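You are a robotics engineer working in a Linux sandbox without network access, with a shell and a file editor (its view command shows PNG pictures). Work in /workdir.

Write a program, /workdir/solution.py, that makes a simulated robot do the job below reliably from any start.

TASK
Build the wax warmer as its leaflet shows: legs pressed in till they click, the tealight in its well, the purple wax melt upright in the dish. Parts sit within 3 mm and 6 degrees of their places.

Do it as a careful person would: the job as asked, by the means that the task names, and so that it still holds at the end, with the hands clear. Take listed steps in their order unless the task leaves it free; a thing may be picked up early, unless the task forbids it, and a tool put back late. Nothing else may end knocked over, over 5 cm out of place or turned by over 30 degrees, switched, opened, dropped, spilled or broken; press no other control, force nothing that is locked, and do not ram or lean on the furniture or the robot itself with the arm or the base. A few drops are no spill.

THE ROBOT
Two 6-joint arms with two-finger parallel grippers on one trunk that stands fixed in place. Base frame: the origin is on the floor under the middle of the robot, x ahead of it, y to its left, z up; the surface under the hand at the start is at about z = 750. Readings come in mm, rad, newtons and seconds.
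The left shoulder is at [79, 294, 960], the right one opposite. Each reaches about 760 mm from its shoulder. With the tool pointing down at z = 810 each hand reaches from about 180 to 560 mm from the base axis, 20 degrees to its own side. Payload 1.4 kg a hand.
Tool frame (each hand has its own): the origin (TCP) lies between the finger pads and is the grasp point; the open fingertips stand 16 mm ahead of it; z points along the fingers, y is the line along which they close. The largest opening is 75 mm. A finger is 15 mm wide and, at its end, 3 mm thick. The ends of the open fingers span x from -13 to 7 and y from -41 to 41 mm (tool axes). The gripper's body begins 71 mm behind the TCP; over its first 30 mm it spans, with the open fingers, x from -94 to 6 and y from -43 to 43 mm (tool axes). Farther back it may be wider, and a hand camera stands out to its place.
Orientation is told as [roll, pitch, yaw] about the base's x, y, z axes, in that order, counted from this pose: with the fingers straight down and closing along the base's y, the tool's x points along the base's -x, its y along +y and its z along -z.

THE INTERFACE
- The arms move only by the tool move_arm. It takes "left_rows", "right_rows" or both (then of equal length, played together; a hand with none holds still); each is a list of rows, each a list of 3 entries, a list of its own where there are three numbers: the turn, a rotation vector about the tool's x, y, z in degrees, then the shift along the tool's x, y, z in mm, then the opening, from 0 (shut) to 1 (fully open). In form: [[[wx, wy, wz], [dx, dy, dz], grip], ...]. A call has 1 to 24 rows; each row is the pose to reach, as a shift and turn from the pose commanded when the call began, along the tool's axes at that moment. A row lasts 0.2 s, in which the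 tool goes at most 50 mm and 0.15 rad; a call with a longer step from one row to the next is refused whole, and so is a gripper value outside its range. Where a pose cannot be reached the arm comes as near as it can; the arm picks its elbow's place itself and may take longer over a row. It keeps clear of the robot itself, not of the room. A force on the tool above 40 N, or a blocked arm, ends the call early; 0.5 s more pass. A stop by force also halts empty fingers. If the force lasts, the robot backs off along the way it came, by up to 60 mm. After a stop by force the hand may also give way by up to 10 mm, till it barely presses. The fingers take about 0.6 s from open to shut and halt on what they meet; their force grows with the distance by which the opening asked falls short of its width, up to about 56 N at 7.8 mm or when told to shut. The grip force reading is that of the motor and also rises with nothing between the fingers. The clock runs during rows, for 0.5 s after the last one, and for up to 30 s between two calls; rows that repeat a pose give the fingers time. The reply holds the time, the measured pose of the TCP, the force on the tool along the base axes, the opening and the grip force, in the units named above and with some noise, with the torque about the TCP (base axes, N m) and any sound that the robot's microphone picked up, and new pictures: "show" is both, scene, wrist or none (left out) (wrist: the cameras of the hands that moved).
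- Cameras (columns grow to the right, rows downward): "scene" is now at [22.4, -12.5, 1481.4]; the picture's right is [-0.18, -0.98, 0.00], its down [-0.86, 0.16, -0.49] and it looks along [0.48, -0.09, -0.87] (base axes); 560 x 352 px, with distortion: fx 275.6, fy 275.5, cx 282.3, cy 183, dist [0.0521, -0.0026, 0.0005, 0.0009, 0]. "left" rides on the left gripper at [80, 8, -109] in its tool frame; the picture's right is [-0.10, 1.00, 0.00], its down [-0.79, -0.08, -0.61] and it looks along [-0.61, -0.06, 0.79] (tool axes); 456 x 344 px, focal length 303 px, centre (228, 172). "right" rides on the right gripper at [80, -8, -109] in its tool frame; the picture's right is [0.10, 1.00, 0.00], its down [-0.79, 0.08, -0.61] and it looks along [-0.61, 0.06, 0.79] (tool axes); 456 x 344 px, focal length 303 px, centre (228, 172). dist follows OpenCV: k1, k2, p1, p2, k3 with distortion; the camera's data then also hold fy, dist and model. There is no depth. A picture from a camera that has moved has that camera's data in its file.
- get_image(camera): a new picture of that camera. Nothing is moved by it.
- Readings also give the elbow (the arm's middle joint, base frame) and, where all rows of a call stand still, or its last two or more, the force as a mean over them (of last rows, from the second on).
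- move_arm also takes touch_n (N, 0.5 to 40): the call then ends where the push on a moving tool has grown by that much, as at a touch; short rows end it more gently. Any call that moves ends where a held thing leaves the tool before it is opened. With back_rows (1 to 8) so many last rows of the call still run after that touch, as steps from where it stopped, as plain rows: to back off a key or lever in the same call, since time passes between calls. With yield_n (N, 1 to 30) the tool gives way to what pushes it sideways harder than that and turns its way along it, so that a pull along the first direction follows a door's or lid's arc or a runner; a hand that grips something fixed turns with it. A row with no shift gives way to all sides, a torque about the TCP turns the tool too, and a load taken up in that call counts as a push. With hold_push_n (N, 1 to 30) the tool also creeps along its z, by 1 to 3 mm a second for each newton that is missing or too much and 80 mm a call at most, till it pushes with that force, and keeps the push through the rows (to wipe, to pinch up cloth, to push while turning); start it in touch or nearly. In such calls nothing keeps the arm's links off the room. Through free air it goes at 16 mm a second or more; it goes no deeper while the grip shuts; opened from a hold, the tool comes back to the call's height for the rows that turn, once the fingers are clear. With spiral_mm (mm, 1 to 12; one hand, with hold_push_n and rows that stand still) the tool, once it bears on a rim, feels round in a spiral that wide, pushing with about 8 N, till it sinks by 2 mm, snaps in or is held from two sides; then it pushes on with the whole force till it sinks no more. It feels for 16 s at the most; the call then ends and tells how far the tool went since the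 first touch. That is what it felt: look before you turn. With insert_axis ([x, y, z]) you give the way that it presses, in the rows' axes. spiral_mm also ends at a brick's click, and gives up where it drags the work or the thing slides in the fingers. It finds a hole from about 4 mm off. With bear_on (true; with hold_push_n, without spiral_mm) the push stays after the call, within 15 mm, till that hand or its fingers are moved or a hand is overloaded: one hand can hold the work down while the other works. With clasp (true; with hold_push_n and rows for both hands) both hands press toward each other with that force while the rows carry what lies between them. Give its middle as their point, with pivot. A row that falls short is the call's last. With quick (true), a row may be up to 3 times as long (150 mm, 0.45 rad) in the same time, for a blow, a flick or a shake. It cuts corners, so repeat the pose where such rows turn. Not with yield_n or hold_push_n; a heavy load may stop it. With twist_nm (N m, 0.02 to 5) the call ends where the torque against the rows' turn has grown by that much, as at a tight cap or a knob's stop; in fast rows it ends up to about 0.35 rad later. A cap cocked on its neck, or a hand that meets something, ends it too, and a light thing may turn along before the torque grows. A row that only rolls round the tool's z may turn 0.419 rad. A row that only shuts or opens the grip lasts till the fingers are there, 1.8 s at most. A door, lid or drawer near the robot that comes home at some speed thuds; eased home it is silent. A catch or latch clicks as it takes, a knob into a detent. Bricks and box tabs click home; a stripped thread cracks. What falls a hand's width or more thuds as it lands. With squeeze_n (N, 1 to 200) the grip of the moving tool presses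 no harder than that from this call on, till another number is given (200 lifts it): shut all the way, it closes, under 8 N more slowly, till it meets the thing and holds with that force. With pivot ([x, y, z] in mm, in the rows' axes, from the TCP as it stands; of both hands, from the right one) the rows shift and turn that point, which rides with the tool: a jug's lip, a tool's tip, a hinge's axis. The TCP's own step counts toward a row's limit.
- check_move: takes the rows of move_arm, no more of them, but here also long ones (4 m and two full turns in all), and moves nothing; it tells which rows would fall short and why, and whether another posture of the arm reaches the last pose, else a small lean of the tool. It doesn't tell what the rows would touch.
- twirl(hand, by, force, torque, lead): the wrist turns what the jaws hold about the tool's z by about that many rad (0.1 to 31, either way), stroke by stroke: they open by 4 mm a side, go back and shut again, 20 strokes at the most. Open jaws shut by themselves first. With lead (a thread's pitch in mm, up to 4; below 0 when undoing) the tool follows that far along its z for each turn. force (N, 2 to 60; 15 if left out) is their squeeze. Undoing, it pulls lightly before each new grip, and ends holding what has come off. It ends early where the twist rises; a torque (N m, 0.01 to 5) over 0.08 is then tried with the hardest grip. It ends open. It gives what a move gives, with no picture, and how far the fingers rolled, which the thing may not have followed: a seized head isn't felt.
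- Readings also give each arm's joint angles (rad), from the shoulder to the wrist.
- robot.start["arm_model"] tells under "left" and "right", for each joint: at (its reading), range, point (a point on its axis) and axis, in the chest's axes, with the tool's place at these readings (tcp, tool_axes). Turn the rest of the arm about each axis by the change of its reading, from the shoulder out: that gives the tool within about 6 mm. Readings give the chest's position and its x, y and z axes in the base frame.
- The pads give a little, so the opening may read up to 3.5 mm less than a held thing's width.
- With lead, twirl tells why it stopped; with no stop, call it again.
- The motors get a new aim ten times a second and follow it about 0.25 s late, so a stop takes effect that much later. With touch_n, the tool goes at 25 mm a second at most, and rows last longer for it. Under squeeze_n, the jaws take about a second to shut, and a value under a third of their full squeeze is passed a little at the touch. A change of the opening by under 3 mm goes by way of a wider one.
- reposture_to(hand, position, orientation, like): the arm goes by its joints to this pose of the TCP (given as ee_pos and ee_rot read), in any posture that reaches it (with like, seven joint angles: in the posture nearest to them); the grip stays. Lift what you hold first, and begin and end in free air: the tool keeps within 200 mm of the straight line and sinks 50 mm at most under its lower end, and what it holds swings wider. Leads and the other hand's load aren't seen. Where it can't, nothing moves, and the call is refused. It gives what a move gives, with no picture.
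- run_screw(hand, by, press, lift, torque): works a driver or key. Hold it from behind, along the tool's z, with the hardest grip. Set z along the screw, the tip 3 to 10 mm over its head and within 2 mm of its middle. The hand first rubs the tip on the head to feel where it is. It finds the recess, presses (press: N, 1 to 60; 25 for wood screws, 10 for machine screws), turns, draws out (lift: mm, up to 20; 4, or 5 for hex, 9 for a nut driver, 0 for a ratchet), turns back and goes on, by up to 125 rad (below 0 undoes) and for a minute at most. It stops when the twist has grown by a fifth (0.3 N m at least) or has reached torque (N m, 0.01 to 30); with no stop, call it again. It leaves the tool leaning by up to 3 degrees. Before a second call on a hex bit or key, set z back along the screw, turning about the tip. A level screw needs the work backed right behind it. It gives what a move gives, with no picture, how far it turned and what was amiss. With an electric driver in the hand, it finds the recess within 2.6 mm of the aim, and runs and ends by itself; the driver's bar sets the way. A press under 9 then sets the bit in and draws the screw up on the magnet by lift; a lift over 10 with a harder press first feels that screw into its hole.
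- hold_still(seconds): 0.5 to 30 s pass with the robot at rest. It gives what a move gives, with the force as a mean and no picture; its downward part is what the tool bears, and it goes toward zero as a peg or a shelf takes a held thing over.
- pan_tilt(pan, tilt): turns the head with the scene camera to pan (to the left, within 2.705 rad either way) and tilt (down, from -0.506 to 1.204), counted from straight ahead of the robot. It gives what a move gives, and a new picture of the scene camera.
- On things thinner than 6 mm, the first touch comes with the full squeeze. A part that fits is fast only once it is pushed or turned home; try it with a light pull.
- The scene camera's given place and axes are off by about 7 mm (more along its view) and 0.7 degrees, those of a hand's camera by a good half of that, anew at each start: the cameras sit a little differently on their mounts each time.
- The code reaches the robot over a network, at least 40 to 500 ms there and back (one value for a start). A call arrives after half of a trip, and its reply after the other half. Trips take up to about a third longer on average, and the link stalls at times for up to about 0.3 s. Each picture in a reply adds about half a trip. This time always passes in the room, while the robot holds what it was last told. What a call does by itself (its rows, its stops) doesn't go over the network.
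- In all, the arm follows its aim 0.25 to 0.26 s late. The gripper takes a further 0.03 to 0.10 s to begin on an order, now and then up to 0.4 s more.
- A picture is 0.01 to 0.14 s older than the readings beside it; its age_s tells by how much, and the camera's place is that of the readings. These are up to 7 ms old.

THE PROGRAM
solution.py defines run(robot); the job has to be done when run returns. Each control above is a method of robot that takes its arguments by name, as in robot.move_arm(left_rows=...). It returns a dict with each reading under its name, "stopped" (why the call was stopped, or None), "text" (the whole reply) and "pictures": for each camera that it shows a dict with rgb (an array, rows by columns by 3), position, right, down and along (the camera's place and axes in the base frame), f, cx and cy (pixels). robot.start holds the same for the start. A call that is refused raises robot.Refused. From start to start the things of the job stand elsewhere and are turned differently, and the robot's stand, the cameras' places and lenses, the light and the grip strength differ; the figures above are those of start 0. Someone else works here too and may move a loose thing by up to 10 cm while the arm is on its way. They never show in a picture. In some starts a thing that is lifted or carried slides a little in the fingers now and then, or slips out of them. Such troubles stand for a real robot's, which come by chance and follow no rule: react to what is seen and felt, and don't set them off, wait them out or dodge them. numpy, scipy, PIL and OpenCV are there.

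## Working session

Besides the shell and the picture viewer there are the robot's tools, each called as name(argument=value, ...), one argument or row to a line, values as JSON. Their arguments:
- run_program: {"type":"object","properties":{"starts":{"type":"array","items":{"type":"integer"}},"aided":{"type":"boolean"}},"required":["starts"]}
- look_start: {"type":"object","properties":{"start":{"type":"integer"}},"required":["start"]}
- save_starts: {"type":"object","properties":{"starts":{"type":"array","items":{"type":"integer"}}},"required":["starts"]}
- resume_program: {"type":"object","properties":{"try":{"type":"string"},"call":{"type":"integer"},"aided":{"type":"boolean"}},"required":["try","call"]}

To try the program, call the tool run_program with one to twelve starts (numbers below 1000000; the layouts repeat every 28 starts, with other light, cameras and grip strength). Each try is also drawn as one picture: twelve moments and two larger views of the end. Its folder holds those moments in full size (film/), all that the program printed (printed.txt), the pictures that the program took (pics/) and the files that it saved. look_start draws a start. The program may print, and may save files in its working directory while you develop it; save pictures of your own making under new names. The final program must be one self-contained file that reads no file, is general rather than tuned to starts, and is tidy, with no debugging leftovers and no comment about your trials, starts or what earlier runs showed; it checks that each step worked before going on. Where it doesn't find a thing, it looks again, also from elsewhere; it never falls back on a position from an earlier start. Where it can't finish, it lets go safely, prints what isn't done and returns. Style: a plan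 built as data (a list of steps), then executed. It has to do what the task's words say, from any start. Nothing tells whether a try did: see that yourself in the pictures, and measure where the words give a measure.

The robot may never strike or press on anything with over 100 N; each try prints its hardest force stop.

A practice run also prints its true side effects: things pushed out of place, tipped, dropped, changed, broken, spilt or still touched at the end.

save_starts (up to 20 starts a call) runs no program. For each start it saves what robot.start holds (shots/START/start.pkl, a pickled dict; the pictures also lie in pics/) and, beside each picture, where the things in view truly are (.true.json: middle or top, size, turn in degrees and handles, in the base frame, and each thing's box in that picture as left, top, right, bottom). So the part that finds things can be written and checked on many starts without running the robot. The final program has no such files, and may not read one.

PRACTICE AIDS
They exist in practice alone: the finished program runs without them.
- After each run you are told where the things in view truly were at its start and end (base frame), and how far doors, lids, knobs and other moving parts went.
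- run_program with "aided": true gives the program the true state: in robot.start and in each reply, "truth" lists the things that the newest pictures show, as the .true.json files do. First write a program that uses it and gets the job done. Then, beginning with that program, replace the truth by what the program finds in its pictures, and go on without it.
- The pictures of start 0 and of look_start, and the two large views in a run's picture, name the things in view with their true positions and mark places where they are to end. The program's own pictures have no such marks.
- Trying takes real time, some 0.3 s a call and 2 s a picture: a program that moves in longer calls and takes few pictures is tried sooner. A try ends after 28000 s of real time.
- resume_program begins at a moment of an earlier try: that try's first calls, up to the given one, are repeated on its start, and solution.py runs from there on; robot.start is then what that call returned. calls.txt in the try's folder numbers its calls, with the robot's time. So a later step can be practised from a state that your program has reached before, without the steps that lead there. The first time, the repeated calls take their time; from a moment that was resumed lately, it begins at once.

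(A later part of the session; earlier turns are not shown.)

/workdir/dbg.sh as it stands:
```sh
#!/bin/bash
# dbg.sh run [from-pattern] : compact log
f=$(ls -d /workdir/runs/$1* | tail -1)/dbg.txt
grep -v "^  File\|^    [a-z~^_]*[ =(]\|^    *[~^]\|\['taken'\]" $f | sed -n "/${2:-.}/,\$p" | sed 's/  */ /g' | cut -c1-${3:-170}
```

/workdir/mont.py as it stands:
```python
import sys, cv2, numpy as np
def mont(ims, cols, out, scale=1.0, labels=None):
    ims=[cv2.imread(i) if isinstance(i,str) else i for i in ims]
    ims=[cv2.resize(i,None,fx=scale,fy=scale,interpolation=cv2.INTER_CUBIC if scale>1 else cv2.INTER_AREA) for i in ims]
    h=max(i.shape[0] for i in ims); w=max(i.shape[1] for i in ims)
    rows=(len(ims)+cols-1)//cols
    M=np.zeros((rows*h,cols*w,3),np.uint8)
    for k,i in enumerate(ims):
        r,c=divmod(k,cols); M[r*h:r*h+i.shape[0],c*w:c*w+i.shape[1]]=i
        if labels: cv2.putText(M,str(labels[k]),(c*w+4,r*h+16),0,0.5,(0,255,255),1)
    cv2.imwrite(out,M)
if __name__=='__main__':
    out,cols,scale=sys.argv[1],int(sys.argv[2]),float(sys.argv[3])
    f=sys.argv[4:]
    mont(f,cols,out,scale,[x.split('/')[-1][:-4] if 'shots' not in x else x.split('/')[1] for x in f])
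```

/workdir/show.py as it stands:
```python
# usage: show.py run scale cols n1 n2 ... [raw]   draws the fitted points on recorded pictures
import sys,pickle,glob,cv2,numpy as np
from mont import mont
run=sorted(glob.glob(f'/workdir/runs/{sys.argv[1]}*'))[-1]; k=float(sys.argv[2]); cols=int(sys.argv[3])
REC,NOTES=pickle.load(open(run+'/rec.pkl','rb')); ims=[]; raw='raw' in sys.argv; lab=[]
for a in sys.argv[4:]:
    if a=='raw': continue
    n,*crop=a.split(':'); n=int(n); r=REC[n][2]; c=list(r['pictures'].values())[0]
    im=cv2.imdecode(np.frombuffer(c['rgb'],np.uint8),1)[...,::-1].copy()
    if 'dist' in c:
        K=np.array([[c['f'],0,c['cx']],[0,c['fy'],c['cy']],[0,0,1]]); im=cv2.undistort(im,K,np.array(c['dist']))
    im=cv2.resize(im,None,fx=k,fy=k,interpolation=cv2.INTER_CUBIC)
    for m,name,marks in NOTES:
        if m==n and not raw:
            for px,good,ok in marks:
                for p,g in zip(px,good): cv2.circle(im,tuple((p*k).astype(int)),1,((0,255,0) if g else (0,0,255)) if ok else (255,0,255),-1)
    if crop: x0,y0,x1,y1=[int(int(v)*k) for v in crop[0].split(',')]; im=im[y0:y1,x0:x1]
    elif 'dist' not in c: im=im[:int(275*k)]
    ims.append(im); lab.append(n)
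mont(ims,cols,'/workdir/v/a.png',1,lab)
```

```bash
cd /workdir && ./dbg.sh 036_start73 | sed -n 28,290p | cut -c1-160
```

```text
GRASP tealight in its well left pitch 30 h 24 head -70 q [ 1.1 1. 1.3 0.4 1.5 -0.1] to [503.7 -80.5 767. ] cpu 14
pick cpu 14
 #27 l n2 p [ 194.1 524.3 1054.4] F [ 0 -1 0] w 66.1 
 #28 l n24 p [473. 60.8 993.2] F [-2 1 -1] w 66.1 
 #29 l n16 p [ 270.1 -202.8 860.9] F [0 2 0] w 66.1 
 #30 l n1 p [ 275.9 -200.7 848.4] F [-1 1 0] w 66.1 
 pic #32 l teali(56 98 d3.1)
 #33 l n3 p [ 275.3 -202.2 811. ] F [0 0 0] w 66.1 
 pic #35 l teali(64 100 d2.3)
 #36 l n4 p [ 270.8 -202.5 796.1] F [-2 3 -1] w 66.1 
 #37 l n6 p [ 271.9 -203.8 800.1] F [0 0 0] w 66.1 
 #38 l n5 p [ 271.5 -202.8 797.8] F [0 0 1] w 66.1 
 pic #40 l teali(69 100 d0.5)
 #41 l n5 p [ 272.8 -201.8 779.2] F [2 0 0] w 66.1 
 pic #43 l teali(71 98 d0.8)
 #44 l n2 p [ 271.2 -199.9 774.2] F [0 0 0] w 36.8 
place cpu 15
 #45 l n5 p [ 271.6 -199.1 803.5] F [ 0 -1 -1] w 36.8 
 pic #47 l teali(82 63 d0.4)
 = off [-221.9 -121.7 12. ] tilt 0.7 in hand [ 2.5 -0.1 20.1] -29.9
 #48 l n24 p [496.3 -85.6 930.1] F [0 0 0] w 36.8 
 #49 l n7 p [492.1 -82.6 836.6] F [ 1 -1 0] w 36.8 
 pic #51 l teali(83 58 d0.5)
 = off [-0.8 -2.6 49.4] tilt 0.6 in hand [ 2.3 -0.1 20.6] -29.8
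 #52 l n3 p [493.1 -79.8 811.6] F [-2 0 0] w 36.8 
 #53 r n21 p [ 361.8 -192.8 887.7] F [ 2 -2 0] w 74.9 
 pic #55 l base(130 95 d0.4) teali(83 60 d0.1)
 pic #56 r base(108 91 d1.7) teali(24 0 d0.1)
 = off [ 0.4 0.5 24.5] tilt 0.1 in hand [ 2.3 -0.1 20.7] -29.9
 #57 l n2 p [494. -79.6 801.9] F [ 0 -1 0] w 36.8 
 #58 l n5 p [491.2 -80.9 795.6] F [0 0 0] w 36.8 
 #59 l n6 p [492.9 -81. 795.5] F [0 0 0] w 36.8 
 #60 l n6 p [493.8 -78.8 794. ] F [-1 2 0] w 36.8 
 #61 l n6 p [493. -81.3 796.5] F [ 0 0 -1] w 36.8 
 pic #63 l base(110 96 d0.2) teali(83 60 d0.1)
 pic #64 r base(97 94 d0.2) teali(23 0 d0.1)
 = off [-0.1 -1.3 9.3] tilt 0.0 in hand [ 2.3 -0.1 20.8] -30.0
 #65 l n5 p [493. -78.9 793. ] F [0 0 0] w 36.8 
 #66 l n6 p [491.7 -80.5 794.9] F [-1 0 -1] w 36.8 
 #67 l n6 p [494. -78.1 793.9] F [-3 2 -1] w 36.8 
 #68 l n6 p [492.9 -81.9 798. ] F [ 0 0 -1] w 36.8 
 pic #70 l base(113 90 d0.3) teali(83 60 d0.1)
 pic #71 r base(97 92 d0.1) teali(23 0 d0.1)
 = off [ 0.2 -1.8 10.9] tilt 0.4 in hand [ 2.3 -0.1 20.9] -30.1
 #72 l n6 p [493.2 -80.6 796.4] F [ 0 -1 0] w 36.8 
 #73 l n6 p [492.1 -79.3 794.3] F [-1 0 0] w 36.8 
 #74 l n6 p [494.3 -79.4 795.5] F [-2 2 1] w 36.8 
 #75 l n5 p [491.7 -80.7 794.4] F [0 0 0] w 36.8 
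 pic #77 l base(104 88 d0.4) teali(82 60 d0.1)
 pic #78 r base(96 94 d0.2) teali(23 0 d0.1)
 = off [-1.2 -0.3 6.9] tilt 0.3 in hand [ 2.2 -0.1 21. ] -29.8
 #79 l n4 p [493.5 -81.1 791.4] F [0 0 0] w 36.8 
 #80 l n2 p [492.9 -80.8 790.1] F [-3 1 4] w 36.8 lag [-2 31 13 31 1 -2]
 #81 l n3 p [492.9 -80.9 791.5] F [-2 1 0] w 36.8 
 pic #83 l base(112 83 d0.5) teali(83 95 d0.2)
 pic #84 r base(94 93 d0.1) teali(23 25 d0.2)
 = off [ 0.4 -0.3 3.8] tilt 0.8 in hand [ 2.1 -0.2 21.2] -29.3
 #85 l n2 p [492.7 -78.5 799.4] F [ 0 0 -1] w 36.8 
 #86 l n4 p [493.1 -81.7 799.8] F [ 1 -1 0] w 36.8 
 #87 l n5 p [492.7 -80.6 796.6] F [-1 0 0] w 36.8 
 pic #89 l base(107 96 d0.5) teali(83 70 d0.2)
 pic #90 r base(97 92 d0.1) teali(23 0 d0.2)
 = off [-0.2 -0.3 9.3] tilt 0.3 in hand [ 2.1 -0.2 21.1] -29.6
 #91 l n5 p [493.8 -82. 790.8] F [-3 2 2] w 36.8 
 #92 l n2 p [493.8 -81.4 790. ] F [-2 2 4] w 36.8 lag [-3 29 23 19 -1 0]
 #93 l n3 p [494.5 -81.7 791.8] F [1 0 3] w 36.8 
 pic #95 l base(107 88 d0.3) teali(83 80 d0.1)
 pic #96 r base(94 93 d0.1) teali(23 25 d0.1)
 = off [ 1.5 -1.5 4. ] tilt 0.4 in hand [ 2.1 -0.2 21.1] -29.4
 #97 l n3 p [492.7 -79.4 802. ] F [ 0 0 -1] w 36.8 
 #98 l n5 p [493.7 -81.9 797.6] F [0 0 0] w 36.8 
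 #99 l n6 p [491.8 -79.8 794.5] F [-1 0 -1] w 36.8 
 #100 l n6 p [492.9 -79.1 794.3] F [-4 3 0] w 36.8 
 #101 l n6 p [493.5 -81.3 798.3] F [ 1 -1 0] w 36.8 
 pic #103 l base(112 96 d0.2) teali(83 64 d0.1)
 pic #104 r base(97 92 d0.1) teali(23 0 d0.1)
 = off [0.9 0.1 9.7] tilt 0.2 in hand [ 2.1 -0.2 21.1] -29.7
 #105 l n5 p [492.1 -79.5 793.2] F [-3 2 0] w 36.8 
 #106 l n6 p [493.5 -80.3 795.8] F [0 1 0] w 36.3 
 #107 l n6 p [494. -80.4 797.4] F [-1 0 0] w 36.3 
 #108 l n6 p [491.4 -80.1 794.5] F [0 0 0] w 36.3 
 pic #110 l base(107 90 d0.3) teali!(79 2 d0.0)
 pic #111 r base(96 94 d0.1) teali!(24 0 d0.0)
 = off [-1.3 0.1 7.1] tilt 0.1 in hand [ 2.1 -0.2 21.1] -29.7
MISHAP the tealight is not where it was
back_off cpu 24
 #112 l n8 p [491.3 -78.7 865.5] F [-3 2 0] w 36.3 
 #113 r n7 p [ 362.2 -191.6 958.4] F [-1 0 -1] w 74.9 
GRASP held tealight in its well [504.4 -78.4 766.9]
place cpu 25
 #114 l n3 p [492.5 -79.1 832.9] F [0 0 0] w 36.3 
 pic #116 l teali!(79 0 d0.0)
 = off [-0.2 0.3 45.8] tilt 0.4 in hand [ 2.1 -0.2 21.1] -29.7
MISHAP the tealight is not where it was
back_off cpu 25
 #117 l n8 p [493.6 -78.7 901.2] F [ 0 -1 0] w 36.3 
GRASP held tealight in its well [504.4 -78.4 766.9]
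place cpu 25
 #118 l n5 p [492.3 -79.1 832.3] F [-2 1 -1] w 36.3 
 pic #120 l teali!(79 0 d0.0)
 = off [-0.2 1. 45.2] tilt 0.4 in hand [ 2.1 -0.2 21.1] -29.7
MISHAP the tealight is not where it was
back_off cpu 25
 #121 l n8 p [493. -77.9 901.5] F [ 1 -2 -1] w 36.3 
GRASP held tealight in its well [504.4 -78.5 766.9]
place cpu 25
 #122 l n5 p [489.4 -82.7 833.6] F [ 0 -1 1] w 36.3 
 pic #124 l teali!(79 0 d0.0)
 = off [-2. -1.5 46.2] tilt 0.1 in hand [ 2.1 -0.2 21.1] -29.7
MISHAP the tealight is not where it was
back_off cpu 26
 #125 l n8 p [488.7 -83.7 901.9] F [ 4 -3 0] w 36.3 
GRASP held tealight in its well [504.4 -78.5 766.9]
place cpu 26
 #126 l n5 p [492.3 -78.6 832.2] F [ 1 -1 0] w 36.3 
 pic #128 l teali!(79 4 d0.0)
 = off [-0.7 0.9 44.9] tilt 0.1 in hand [ 2.1 -0.2 21.1] -29.7
MISHAP the tealight is not where it was
back_off cpu 26
 #129 l n8 p [493.2 -77.4 900.2] F [ 2 -2 0] w 36.3 
GRASP held tealight in its well [504.4 -78.5 766.9]
place cpu 26
 #130 l n5 p [490. -80.3 830. ] F [ 1 -1 0] w 19.1 stopped in row 5 (left hand): the held thing left the tool; the commanded pose is now the measured one ['hear
MISHAP the left arm was stopped in row 5 (left hand): the held thing left the tool; the commanded pose is now the measured one
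back_off cpu 27
 #131 l n2 p [490.8 -80.9 832.9] F [0 1 1] w 33.4 
 #132 l n8 p [493.5 -80.1 910.1] F [ 4 -3 1] w 33.4 lag [ 10 -9 26 -20 9 -6]
survey cpu 27
 #133 l n13 p [ 253.3 125.7 1061.1] F [-1 0 0] w 33.4 
 #134 l n21 p [ 194.2 522.7 1056.3] F [0 0 1] w 33.4 
 #135 r n7 p [ 307. -235.3 1049.9] F [0 0 0] w 74.9 
 #136 r n16 p [ 184. -520.1 1056.5] F [0 0 0] w 74.9 
 pic #137 s base(77 100 d0.2) leg b(12 100 d0.0) ring!(89 46 d0.0) [black 0.92 0.20] dish(39 100 d0.1) melt(17 100 d0.1)
find cpu 27
 pic #138 s [wax 1.00 0.00] [None 0.45 0.30]
identify at [504.4 -78.5 766.9] 51
 #139 r n24 p [430.6 -95.5 975.1] F [-2 -1 -1] w 74.9 
 #140 r n7 p [450.6 -86. 842.7] F [0 1 1] w 74.9 
 #141 l n2 p [ 194.2 522.8 1056.5] F [ 0 0 -1] w 75.1 
 #142 l n24 p [362.1 88.4 942.5] F [0 0 0] w 75.1 
 #143 l n3 p [376. 71.2 895.3] F [0 0 0] w 75.1 
 pic #145 r base(146 96 d1.6) melt(38 100 d0.1) teali(61 98 d26.1)
 pic #146 l base(106 92 d4.1) leg b(21 90 d1.0) dish(39 100 d0.7) melt(19 73 d0.3) leg(45 98 d0.5) leg(31 100 d0.3) teali(31 95 d26.2)
 WEIGH tealight merit 6.9 middle [504.6 -78.9 775.2] tilt 179 dir -16 on None cpu 34
 #147 l n8 p [ 280.9 160.4 1060.3] F [ 0 1 -2] w 75.1 
 #148 l n19 p [ 193. 522.7 1054.5] F [0 0 0] w 75.1 
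 #149 r n12 p [ 280. -174.5 1053.2] F [ 0 0 -1] w 74.9 
 #150 r n19 p [ 184. -521.1 1052.9] F [ 0 0 -1] w 74.9 
GRASP tealight put down right pitch -135 h 1 head 21 q [ 0.5 0.7 2. -0.3 1.7 0.1] to [ 263.6 -387.7 769. ] cpu 47
pick cpu 47
 #151 r n2 p [ 184.1 -521.3 1053. ] F [1 0 1] w 53.8 
 #152 r n24 p [ 464.5 -100.9 983.7] F [-1 0 0] w 53.8 
 #153 r n7 p [494.7 -87.8 860.8] F [ 1 -1 0] w 53.8 
 #154 r n2 p [494. -88.5 832. ] F [0 1 0] w 53.8 
 pic #156 r teali(76 96 d0.2)
 #157 r n2 p [494.9 -90. 813.5] F [-1 0 0] w 53.8 
 pic #159 r teali(79 94 d0.2)
 #160 r n3 p [498.2 -93.7 801.6] F [0 1 1] w 53.8 
 #161 r n6 p [496.4 -90.4 800.7] F [0 0 1] w 53.8 
 pic #163 r teali(81 82 d2.1)
 #164 r n5 p [496.4 -89.7 781.1] F [-1 0 2] w 53.8 
 pic #166 r teali(87 96 d0.6)
 #167 r n2 p [496.2 -88.9 781.1] F [0 0 0] w 36.8 
place cpu 49
 #168 r n5 p [497.2 -88.3 812.4] F [0 0 0] w 36.8 
 pic #170 r teali(91 97 d2.1)
 = off [244.1 310.5 45.4] tilt 89.7 in hand [-2.6 -0. 9.6] 133.7
 #171 r n24 p [ 305.9 -227.4 1049.4] F [1 0 0] w 36.8 
 #172 r n24 p [ 265.8 -375.6 825.2] F [-1 0 0] w 36.8 
 #173 r n4 p [ 249.8 -388.1 817.6] F [-1 0 1] w 36.8 
 pic #175 r teali(91 92 d0.3)
 = off [-3.3 -0.8 41.4] tilt 0.7 in hand [-2.6 0. 9.8] 134.3
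 #176 r n3 p [ 254.4 -386.6 799.1] F [0 0 1] w 36.8 
 #177 r n4 p [ 253.1 -386.2 778.4] F [ 0 -1 1] w 36.8 
release cpu 51
 #178 r n2 p [ 254.1 -386.1 778.3] F [ 0 0 -1] w 51.7 
 #179 r n4 p [ 252.8 -386.8 792.8] F [ 0 0 -1] w 51.7 
 #180 r n3 p [ 249.9 -387.7 817.6] F [ 0 0 -1] w 51.7 
find cpu 51
 #181 r n20 p [ 303.4 -222.6 1054.6] F [0 0 0] w 51.7 
 #182 r n17 p [ 182.4 -517.9 1053.3] F [0 0 1] w 51.7 
 pic #183 s [wax 0.00 0.00] [None 0.94 0.46]
identify at [ 263.9 -394.6 771.3] -90
 #184 r n2 p [ 182.8 -518.1 1053.7] F [0 0 1] w 74.9 
 #185 r n9 p [ 241.9 -385.7 863.6] F [-1 -1 1] w 74.9 
 #186 l n24 p [ 503.5 85.5 1040.9] F [-2 0 -1] w 75.1 
 #187 l n20 p [ 267.1 -254. 878.1] F [0 0 0] w 75.1 
 pic #189 r teali(84 75 d21.7)
 pic #190 l teali(44 100 d23.9)
 WEIGH tealight merit 5.6 middle [ 267.3 -399.9 769. ] tilt 90 dir 90 on None cpu 59
 #191 l n14 p [ 163.4 60.3 1060.3] F [ 1 0 -1] w 75.1 
 #192 l n24 p [ 219.8 507.4 1055.6] F [1 1 2] w 75.1 
 #193 l n2 p [ 195.3 523.6 1055.8] F [1 0 1] w 75.1 
 #194 r n8 p [ 289.7 -407.1 1055.1] F [ 0 0 -1] w 74.9 
 #195 r n8 p [ 183.4 -519.7 1055.9] F [0 0 0] w 74.9 
GRASP tealight in its well right pitch 50 h 22 head 90 q [ 0.3 0.5 2.5 0.3 2.2 -1.2] to [504.6 -78.2 766.8] cpu 60
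pick cpu 60
 #196 r n2 p [ 183.1 -520.2 1055.9] F [-1 0 0] w 53.8 
 #197 r n24 p [ 256.6 -417.3 877.3] F [1 0 0] w 53.8 
 #198 r n8 p [ 254.6 -389.5 855.2] F [-1 0 0] w 53.8 
 #199 r n2 p [ 254. -389.9 831.8] F [0 0 1] w 53.8 
 pic #201 r teali(50 70 d5.4)
 = off [ 0.9 -17.7 -0. ] tilt 179.9
 #202 r n2 p [ 257.5 -386.4 804.4] F [ 0 -1 0] w 53.8 
 pic #204 r teali(57 81 d0.8)
 = off [ 0.7 -17.6 -0.1] tilt 180.0
 #205 r n4 p [ 256.8 -385.8 793. ] F [0 0 1] w 53.8 
 pic #207 r teali(98 78 d1.0)
 = off [ 0.8 -18.2 -0.1] tilt 179.8
 #208 r n5 p [ 256.8 -386. 771.8] F [1 0 0] w 53.8 
 pic #210 r teali(130 79 d0.9)
 = off [ 0.4 -18.2 -0.1] tilt 179.7
 #211 r n2 p [ 256.4 -386.2 771.2] F [0 0 1] w 36.7 
place cpu 61
 #212 r n4 p [ 256.4 -386.7 803.3] F [0 1 0] w 36.7 
 pic #214 r teali(120 93 d2.8)
 = off [-239.5 -326.4 30.9] tilt 89.7 in hand [10.4 0.2 22.1] -49.8
 #215 r n24 p [ 301.1 -192.4 1030.4] F [ 0 -1 0] w 36.7 
 #216 r n22 p [490.8 -88.7 824.9] F [1 0 0] w 36.7 
 pic #218 r teali(99 97 d0.5)
 = off [-2.5 1.7 43.6] tilt 0.6 in hand [10.6 0.2 21.6] -50.1
 #219 r n3 p [493.5 -95.4 804.1] F [1 1 0] w 36.7 
 #220 l n24 p [ 463.1 194.8 1032. ] F [-2 0 -1] w 75.1 
 #221 l n7 p [434.6 61.5 986.3] F [-1 1 -1] w 75.1 
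 pic #223 r base(155 98 d1.1) teali(96 79 d0.2)
 pic #224 l base(87 100 d3.5) teali(23 33 d0.2)
 = off [-0.2 -5.3 22.2] tilt 0.4 in hand [10.7 0.2 21.4] -50.2
 #225 r n2 p [491.2 -88.5 794.7] F [-1 -1 1] w 36.7 
 #226 r n4 p [494.8 -89. 791.1] F [0 0 0] w 36.7 
 #227 r n5 p [494.6 -90.2 790. ] F [-1 0 -1] w 36.7 
 #228 r n4 p [493.9 -89.6 790.4] F [0 1 0] w 36.7 
 #229 r n6 p [492.7 -91.9 787.9] F [0 0 0] w 36.7 
 pic #231 r base(114 94 d0.1) teali(95 79 d0.2)
 pic #232 l base(81 99 d0.1) teali(21 0 d0.2)
 = off [-1. -1.9 6.6] tilt 0.2 in hand [10.9 0.2 21.1] -50.3
 #233 r n6 p [492.5 -89.8 788.3] F [ 0 0 -1] w 36.7 
 #234 r n6 p [494.6 -90.3 791.2] F [-1 0 1] w 36.7 
 #235 r n6 p [493.6 -90.2 788. ] F [-1 0 0] w 36.7 
 #236 r n6 p [494.5 -89.4 791. ] F [1 0 0] w 36.7 
 pic #238 r base(130 97 d0.2) teali(93 94 d0.2)
 pic #239 l base(79 100 d0.1) teali(22 12 d0.2)
 = off [0.6 0.5 9.4] tilt 0.1 in hand [11. 0.2 21. ] -50.4
 #240 r n5 p [495.8 -89.7 782.9] F [1 0 0] w 36.7 
 #241 r n3 p [494.7 -89.6 780.4] F [1 1 2] w 36.7 lag [ 3 18 16 51 2 -6]
 #242 r n3 p [495.5 -88.8 781.2] F [ 0 0 -1] w 36.7 
 pic #244 r base(102 84 d0.3) teali(61 93 d0.2)
 pic #245 l base(77 100 d0.1) teali(11 12 d0.2)
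 = off [ 1.7 0.7 -0.3] tilt 0.5 in hand [11.1 0.2 20.8] -50.5
release cpu 66
 #246 r n2 p [495.3 -88.9 781. ] F [0 0 1] w 51.7 
 #247 r n6 p [497.6 -87.5 797.3] F [ 2 2 -2] w 51.7 
 #248 r n2 p [497.6 -88.1 813.6] F [ 2 -1 -1] w 51.7 
 pic #250 r teali(76 100 d2.1)
 pic #251 l teali(23 100 d2.1)
 = off [-0.3 -0.2 -0. ] tilt 0.3
survey cpu 67
 #252 l n8 p [ 282. 164. 1056.5] F [0 0 0] w 75.1 
 #253 l n19 p [ 193.6 525.2 1056.2] F [ 1 -1 -1] w 75.1 
 #254 r n24 p [ 292.5 -179.4 1066.7] F [-1 -1 -1] w 51.7 
 #255 r n1 p [ 288.5 -181.5 1051.8] F [0 0 1] w 51.7 
 #256 r n19 p [ 185.8 -520.8 1057.8] F [ 0 0 -1] w 51.7 
 pic #257 s base(71 100 d0.1) leg b(12 100 d0.0) ring(89 56 d0.0) dish(39 100 d0.0) melt(16 100 d0.1)
GRASP first leg pressed in right pitch 35 h 61 head 56 q [ 0.7 0.7 1.6 0.2 1.4 -0.2] to [541.1 -64.2 760.9] cpu 75
```

```bash
cd /workdir && python3 show.py 036_start73 1 4 43 47 56 83 84 103 110 111 116 145 146 250 raw
```

```text
(no output)
```

View /workdir/v/a.png

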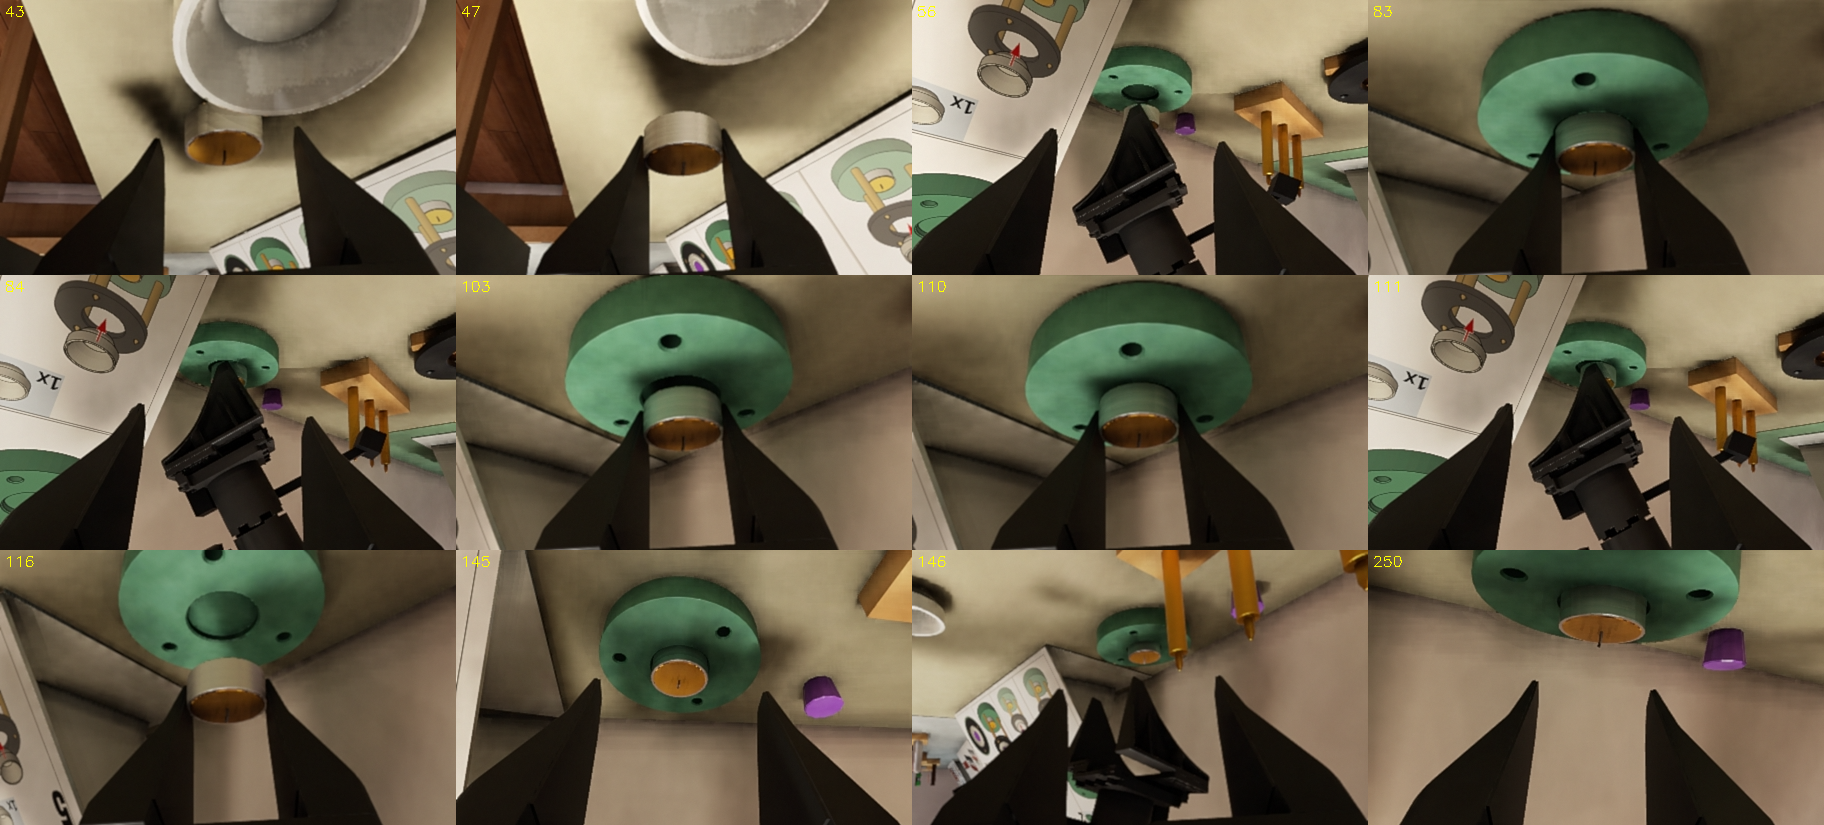

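```bash
cd /workdir && python3 show.py 036_start73 3 4 43:200,80,360,240 47:200,80,360,240 83:200,100,360,260 103:200,100,360,260 110:200,100,360,260 116:200,100,360,260 145:200,90,360,250 146:210,50,370,210
```

```text
(no output)
```

View /workdir/v/a.png

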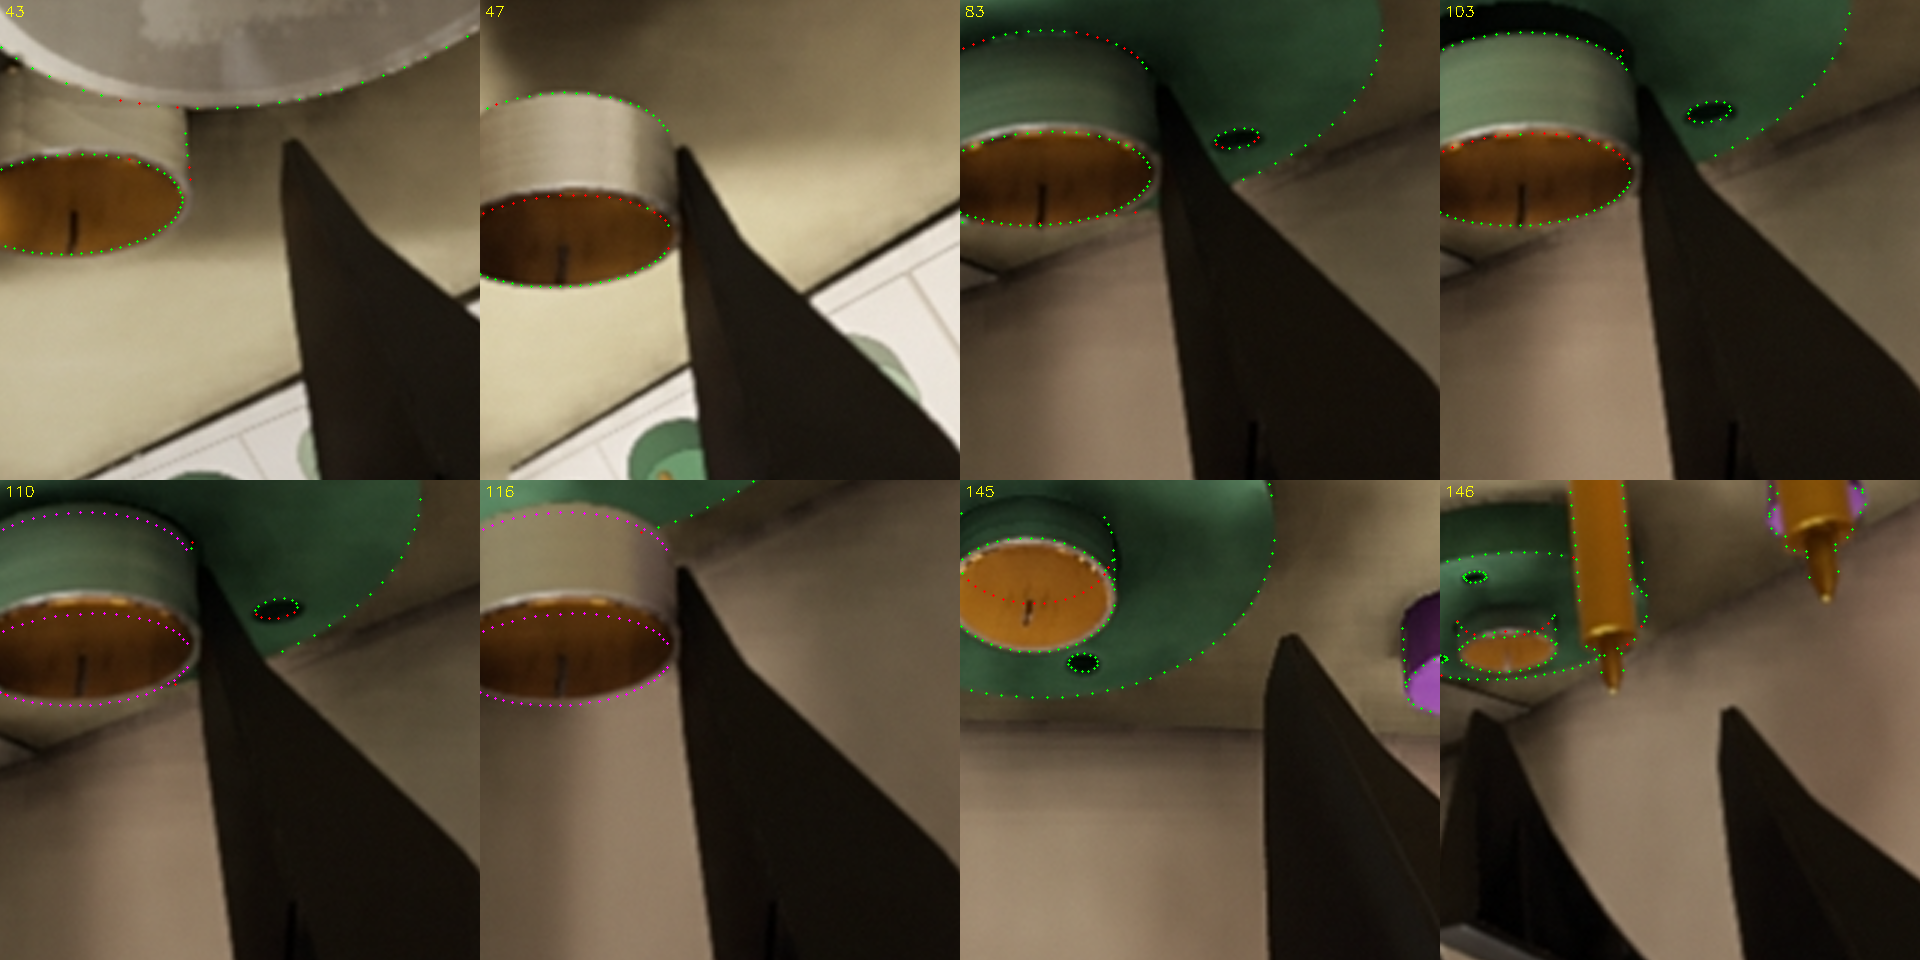

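```bash
cd /workdir && ./dbg.sh 036_start34 | sed -n '45,62p;196,210p;273,296p;335,495p' | cut -c1-170
```

```text
 #46 r n5 p [ 224.2 -305.5 804.6] F [1 1 0] w 36.4 
 pic #48 r teali(81 100 d0.5)
 = off [-214.3 -288.9 16. ] tilt 1.3 in hand [-4.4 -0. 23. ] 11.2
 #49 r n24 p [ 282.3 -184.2 973.6] F [-1 0 0] w 36.4 
 #50 r n24 p [ 358.8 -55.6 1005.9] F [0 0 0] w 36.4 
 #51 r n24 p [425.9 -7. 832.8] F [0 0 1] w 36.4 
 pic #53 r teali(80 96 d0.2)
 = off [-2.3 1.6 42.5] tilt 0.2 in hand [-4.4 -0. 23.1] 11.3
 #54 r n3 p [431.1 -12.5 814.3] F [0 0 1] w 36.4 
 #55 l n24 p [ 200.9 80.2 1056. ] F [ 0 0 -1] w 74.9 
 #56 l n18 p [ 163.9 37.5 1010.1] F [0 1 0] w 74.9 ['left hand out of reach, approached as far as the arm can: row 7 (row 7: the arm would meet the other arm; short by 16
MISHAP the left arm was out of reach
back_off cpu 21
 #57 l n7 p [ 163.5 37.5 1080.9] F [ 0 1 -1] w 74.9 
 #58 r n8 p [431.9 -12.8 884.9] F [0 0 0] w 36.4 
GRASP held tealight in its well [431.9 -22.2 767. ]
place cpu 21
 #59 r n4 p [431.7 -13.7 916.5] F [-1 0 -2] w 36.4 
 #191 l n2 p [431.1 -46.4 834.4] F [-1 0 11] w 10.8 ['heard: snap'] lag [ 4 87 47 100 65 -1]
 #192 l n7 p [431.6 -49.7 838.1] F [2 0 0] w 10.8 
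release cpu 56
 #193 l n2 p [432.9 -48.9 837.7] F [ 0 -1 0] w 25.9 
 #194 l n6 p [435.4 -49.8 856.1] F [-1 0 0] w 25.9 
 #195 l n5 p [436.8 -48.5 903.3] F [0 1 0] w 25.9 
survey cpu 56
MISHAP the left arm has no free way
 #196 r n5 p [ 256.2 -114.4 1056.6] F [ 0 0 -1] w 74.9 
 #197 r n21 p [ 204.5 -529.9 1058.3] F [2 0 2] w 74.9 
 #198 l n12 p [ 268.2 148.6 1057.8] F [ 2 -1 1] w 25.9 
 #199 l n20 p [ 179.5 526.7 1052.3] F [ 0 -2 0] w 25.9 
 pic #200 s base(42 100 d0.0) leg b(15 93 d0.1) ring(89 90 d0.0) dish(38 100 d0.1) [purple 1.00 0.00]
GRASP third leg pressed in left pitch 25 h 61 head -13 q [ 0.2 0.2 2.3 0.2 1.5 -0.1] to [398.4 1.3 760.8] cpu 66
pick cpu 66
GRASP ring on the legs left pitch 25 h 18 head -140 q [ 0.6 0.3 2.3 0.6 1.2 -1.9] to [431.7 -22.1 846.7] cpu 82
pick cpu 82
 #264 l n2 p [ 179.3 527.2 1051.7] F [ 0 -1 0] w 47.9 
 #265 l n24 p [ 305.5 331. 1042.5] F [2 1 0] w 47.9 
 #266 l n24 p [257.5 132.4 870.9] F [0 0 0] w 47.9 
 pic #268 l ring(115 64 d1.7)
 #269 l n4 p [256.1 133.1 817.3] F [0 0 0] w 47.9 
 pic #271 l ring(197 78 d0.7)
 #272 l n3 p [255.4 134.2 802.9] F [ 0 -1 1] w 47.9 
 pic #274 l ring(211 74 d0.2)
 #275 l n5 p [256.6 134.4 782.3] F [-1 0 1] w 47.9 
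 pic #277 l ring(196 65 d0.5)
 #278 l n2 p [255.8 134.9 781.2] F [0 0 0] w 26.7 
place cpu 84
 #279 l n5 p [258. 134. 813.4] F [ 1 0 -2] w 26.7 
 pic #281 l ring!(186 49 d0.0)
 = off [-200.5 175.9 -50.7] tilt 0.5 yaw 6.4 in hand [ 2.7 -37.2 17.7] -25.1
MISHAP the ring is not where it was
back_off cpu 85
 #282 l n7 p [259.6 134.3 884.7] F [ 0 -1 -3] w 26.6 
GRASP held ring on the legs [431.6 -22.2 846.7]
place cpu 85
 #283 l n24 p [376. 86.5 928. ] F [-1 1 -1] w 26.6 
 #284 l n16 p [443.4 24. 912.8] F [-1 1 -1] w 26.6 lag [ 8 4 1 -25 4 3]
GRASP dish in the ring right pitch -5 h 33 head 30 q [0.6 0.3 2.3 0.6 1.6 0.1] to [431.8 -22.3 840.7] cpu 96
pick cpu 96
 #321 r n2 p [ 200.2 -528.8 1061.3] F [ 0 -1 0] w 74.9 
 #322 r n22 p [ 217.6 -160.6 864.3] F [1 1 1] w 74.9 
 pic #324 r dish(127 100 d2.0)
 #325 r n4 p [ 219.7 -158.6 815.1] F [0 0 1] w 74.9 
 pic #327 r dish(156 95 d1.1)
 #328 r n2 p [ 221. -160.9 801.7] F [-1 0 -1] w 74.9 
 #329 r n4 p [ 221.1 -159.3 802. ] F [0 0 1] w 74.9 
 pic #331 r dish(164 89 d0.3)
 #332 r n5 p [ 220.2 -160.9 782. ] F [ 0 -1 0] w 74.9 
 pic #334 r dish(170 85 d0.5)
 #335 r n2 p [ 219.8 -160.9 781. ] F [0 1 0] w 56.1 
place cpu 98
 #336 r n5 p [ 222.7 -159.2 814.6] F [0 0 0] w 56.6 
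 pic #338 r dish!(144 8 d0.0)
 = off [-208. -146.9 -55.4] tilt 1.1 in hand [-4.1 -0. 31.8] 5.8
MISHAP the dish is not where it was
back_off cpu 98
 #339 r n2 p [ 223.2 -158.2 816.4] F [0 0 0] w 52.1 
 #340 r n7 p [ 222.6 -158.4 887. ] F [0 0 1] w 52.1 
survey cpu 98
 #341 r n7 p [ 270.8 -133.7 1060.1] F [1 1 1] w 52.1 
 #342 r n20 p [ 204.4 -531.2 1061.8] F [0 0 0] w 52.1 
 pic #343 s base(23 100 d0.0) leg b(15 93 d0.0) [purple 1.00 0.00]
find cpu 99
 pic #344 s [white 1.00 0.12] [None 0.99 0.40]
identify at [ 226. -176. 768.] 0
 #345 r n2 p [ 203.2 -530.8 1061.5] F [0 0 0] w 75.3 
 #346 r n18 p [ 204.8 -167.8 857.9] F [1 1 0] w 75.3 
 #347 l n2 p [ 179.6 526.5 1051.2] F [-1 0 0] w 74.8 
 #348 l n24 p [258.7 47.8 998.7] F [ 0 0 -1] w 74.8 
 #349 l n7 p [179. -3.1 930.7] F [ 0 -2 0] w 74.8 
 pic #351 r dish(138 95 d34.6)
 pic #352 l base(26 100 d3.6) leg(10 100 d0.1) dish(89 100 d34.3)
 WEIGH dish merit 9.5 middle [ 222.8 -174.3 763.1] tilt 0 dir 130 on None cpu 108
 #353 l n6 p [ 157. 59.3 1061.8] F [ 0 1 -2] w 74.8 
 #354 l n24 p [ 215.7 503.3 1052.6] F [ 1 0 -1] w 74.8 
 #355 l n3 p [ 179.1 526.9 1051.3] F [1 0 1] w 74.8 
 #356 r n9 p [ 277.9 -142.9 1061.3] F [-1 0 -1] w 75.3 
 #357 r n20 p [ 204. -530.4 1055.8] F [0 0 0] w 75.3 
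GRASP dish in the ring right pitch -5 h 33 head 10 q [0.6 0.3 2.4 0.5 1.5 0.4] to [431.3 -22.2 840.6] cpu 111
pick cpu 111
 #358 r n2 p [ 204. -530.3 1055.7] F [0 0 0] w 75.3 
 #359 r n18 p [ 224.8 -162.5 867.6] F [1 0 0] w 75.3 
 pic #361 r dish(125 98 d1.6)
 #362 r n4 p [ 224. -160.8 815.7] F [0 0 1] w 75.3 
 pic #364 r dish(157 87 d1.0)
 #365 r n2 p [ 226.1 -162.2 802.8] F [0 0 0] w 75.3 
 #366 r n4 p [ 226. -161.6 802.1] F [0 0 1] w 75.3 
 pic #368 r dish(164 85 d0.7)
 #369 r n5 p [ 226.5 -160.7 783.2] F [0 0 1] w 75.3 
 pic #371 r dish(168 80 d0.8)
 #372 r n2 p [ 225. -161.7 781.8] F [0 0 0] w 57.2 
place cpu 113
 #373 r n5 p [ 226.3 -161. 814.1] F [0 0 0] w 57.2 
 pic #375 r dish(156 70 d0.2)
 = off [-206.5 -150.9 -57.7] tilt 0.8 in hand [-3.5 -0. 32.3] 5.7
 #376 r n24 p [ 318.9 -136.5 1070.1] F [-1 0 -2] w 57.1 
 #377 r n24 p [ 430.7 -4.2 1062.5] F [0 1 0] w 57.1 
 #378 r n11 p [427.7 -9.4 916.2] F [-2 -2 -2] w 57.1 
 pic #380 r dish(157 96 d1.1)
 = off [-1.4 0.4 41.3] tilt 0.3 in hand [-3. -0. 33.2] 5.8
 #381 r n2 p [428.1 -9.6 899.5] F [-1 -1 -1] w 57.1 
 pic #383 r base(11 100 d1.0) dish(157 95 d0.2)
 = off [ 0.5 -2. 24.7] tilt 0.4 in hand [-2.8 -0. 33.1] 5.6
 #384 r n2 p [428.8 -9.5 890.1] F [0 0 0] w 57.1 
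 #385 r n4 p [428. -7.4 884. ] F [-2 -1 -1] w 57.1 
 #386 r n6 p [429.7 -9.6 883.8] F [-2 -3 -1] w 57.1 
 #387 r n6 p [429.3 -7.5 885.8] F [ 0 -1 -1] w 57.1 
 #388 r n6 p [427.7 -8.8 882.9] F [-1 -2 -1] w 57.1 
 pic #390 r base!(7 86 d0.0) dish(155 83 d0.4)
 = off [-1.5 0.4 8.6] tilt 0.4 in hand [-2.8 -0. 32.7] 6.0
MISHAP the base is not where it was
back_off cpu 119
 #391 r n7 p [428.1 -9.8 954.6] F [-1 -1 -2] w 57.1 
survey cpu 119
 #392 r n24 p [ 346.4 -68.4 1091.8] F [-1 -1 -2] w 57.1 
 #393 r n18 p [ 244.2 -108.5 1058.1] F [1 1 1] w 57.1 
 #394 r n24 p [ 280.9 -457.8 1058.1] F [0 0 0] w 57.1 
 #395 r n9 p [ 204.7 -532. 1058. ] F [ 1 -1 -1] w 57.1 
 pic #396 s base(23 100 d0.0) leg b(15 100 d0.1) [purple 1.00 0.00]
GRASP held dish in the ring [431.2 -22.2 840.7]
place cpu 120
 #397 r n24 p [ 325.7 -477.7 1105.2] F [-1 1 -2] w 57.1 
 #398 r n24 p [ 468.5 -192.7 1098. ] F [-2 -1 -1] w 57.1 
 #399 r n24 p [432.1 -4.8 952. ] F [-1 -1 -1] w 56.4 
 #400 r n3 p [428.8 -10.5 918.4] F [-1 0 0] w 56.4 
 pic #402 r dish(153 99 d0.9)
 = off [ 0.8 -1.6 44. ] tilt 1.5 in hand [-2. -0. 33.1] 7.4
 #403 r n3 p [425.5 -8.2 895.8] F [1 2 0] w 56.4 
 pic #405 r dish(153 97 d0.2)
 = off [-1.8 -1.2 20.6] tilt 0.8 in hand [-1.8 -0. 33. ] 7.2
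MISHAP the base is not where it was
back_off cpu 125
 #406 r n8 p [423.4 -6.8 970.8] F [2 1 0] w 56.4 
survey cpu 125
 #407 r n24 p [ 311.9 -78.2 1070. ] F [ 0 0 -1] w 56.4 
 #408 r n13 p [ 242.1 -103. 1056.9] F [1 0 0] w 56.4 
 #409 r n24 p [ 281.7 -455.9 1060.7] F [-1 0 -1] w 56.4 
 #410 r n9 p [ 204. -529.1 1061.4] F [ 0 0 -1] w 56.4 
 pic #411 s base(23 100 d0.0) leg b(15 93 d0.1) [purple 1.00 0.00]
GRASP held dish in the ring [431.2 -22.3 840.6]
place cpu 125
 #412 r n24 p [ 315.8 -482.7 1103.4] F [-1 0 -1] w 56.4 
 #413 r n24 p [ 466.6 -226. 1095.5] F [1 0 0] w 56.4 
 #414 r n24 p [432.4 -2.6 986.1] F [-1 -2 -2] w 56.4 
 #415 r n6 p [425.7 -9.3 914.2] F [2 2 0] w 56.4 
 pic #417 r dish(153 100 d0.1)
 = off [-1.1 -2.1 38.8] tilt 1.0 in hand [-1.8 0. 33. ] 7.1
 #418 r n2 p [427.5 -10.2 900.9] F [0 0 0] w 56.4 
 pic #420 r dish(153 94 d0.1)
 = off [-0.2 -1.3 26.1] tilt 0.1 in hand [-1.7 -0. 33. ] 6.9
MISHAP the base is not where it was
back_off cpu 128
 #421 r n7 p [425.7 -9.8 970.8] F [-2 -2 -2] w 56.4 
survey cpu 128
 #422 r n24 p [ 356.7 -63.6 1106. ] F [1 1 1] w 55.6 
 #423 r n21 p [ 243.6 -107.1 1058.4] F [1 1 0] w 55.6 
 #424 r n24 p [ 279.8 -456.3 1056.2] F [-1 2 -2] w 55.6 
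 #425 r n9 p [ 203.8 -529.6 1055.2] F [0 0 0] w 55.6 
 pic #426 s base(23 100 d0.0) leg b(15 100 d0.1) [purple 1.00 0.00]
GRASP held dish in the ring [431.2 -22.4 840.6]
place cpu 129
 #427 r n24 p [ 313.8 -483.3 1102. ] F [0 0 0] w 55.6 
 #428 r n24 p [ 465.4 -227.9 1097.5] F [-1 0 -1] w 55.6 
 #429 r n24 p [431.7 -0.2 990.8] F [-2 -2 -1] w 55.6 
 #430 r n6 p [426.7 -8.2 919.6] F [-1 -2 0] w 55.6 
 pic #432 r dish(143 99 d0.4)
 = off [ 0.1 0. 44.9] tilt 3.8 in hand [-1.4 0.3 33.2] 10.7
 #433 r n3 p [422.3 -5.7 900.2] F [1 1 0] w 55.6 
 pic #435 r dish(145 95 d0.3)
 = off [-1.7 -0.2 24.8] tilt 0.5 in hand [-1.1 0.2 33. ] 10.3
MISHAP the base is not where it was
back_off cpu 132
 #436 r n6 p [422.3 -6.8 969.5] F [-2 -1 -1] w 55.6 
survey cpu 132
 #437 r n24 p [ 331.5 -71.6 1099.6] F [1 1 0] w 55.5 
 #438 r n20 p [ 238.3 -100.8 1058.9] F [-1 -1 -1] w 43.5 stopped in row 20 (right hand): the held thing left the tool; the commanded pose is now the measured one ['heard:
MISHAP the right arm was stopped in row 20 (right hand): the held thing left the tool; the commanded pose is now the measured one
back_off cpu 133
 #439 r n2 p [ 238.8 -100.9 1059.3] F [0 0 0] w 57.9 
survey cpu 133
 #440 r n22 p [ 205.4 -532. 1062. ] F [ 0 0 -1] w 57.9 
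 pic #441 s base(23 100 d0.0) leg b(15 93 d0.1) [purple 1.00 0.00]
find cpu 133
 pic #442 s [white 0.98 0.13] [None 1.00 0.42]
identify at [325. -23. 768.] 0
 #443 r n2 p [ 205.3 -531.6 1061.3] F [0 0 0] w 74.5 
 #444 r n24 p [272.1 -63.7 913.7] F [0 0 1] w 74.5 
 #445 r n2 p [267.6 -68.5 876.7] F [-1 0 0] w 74.5 
 #446 l n24 p [350.2 222.8 980.2] F [1 2 2] w 74.8 
 #447 l n10 p [282.7 121.9 869.3] F [0 0 0] w 74.8 
 pic #449 r base(55 96 d1.0) leg b(29 93 d0.4) ring(65 82 d0.5) melt(28 72 d0.4) leg(14 100 d0.1) leg(33 100 d0.1) dish(126 82 d297.9)
 pic #450 l base(83 90 d0.7) ring(82 86 d0.1) teali(21 78 d0.1) melt(38 92 d0.3) leg(32 100 d0.0) leg(21 90 d0.1) dish(104 86 d297.8)
 WEIGH dish merit 7.4 middle [322.6 -22.5 763.3] tilt 0 dir 43 on None cpu 141
 #451 l n10 p [ 287.2 177.9 1058.3] F [-1 1 -1] w 74.8 
 #452 l n19 p [ 179.3 529.2 1052.2] F [0 0 0] w 74.8 
 #453 r n7 p [ 238.5 -98.5 1059.9] F [-1 0 -1] w 74.5 
 #454 r n22 p [ 203.7 -529.7 1064.2] F [0 0 0] w 74.5 
GRASP dish in the ring left pitch 35 h 33 head -30 q [ 1. 0.5 2.1 -0.1 1.8 0.4] to [431.3 -22.7 840.8] cpu 145
```

```bash
cd /workdir && python3 show.py 036_start34 1 4 277 281 334 338 380 383 390 405
```

```text
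(no output)
```

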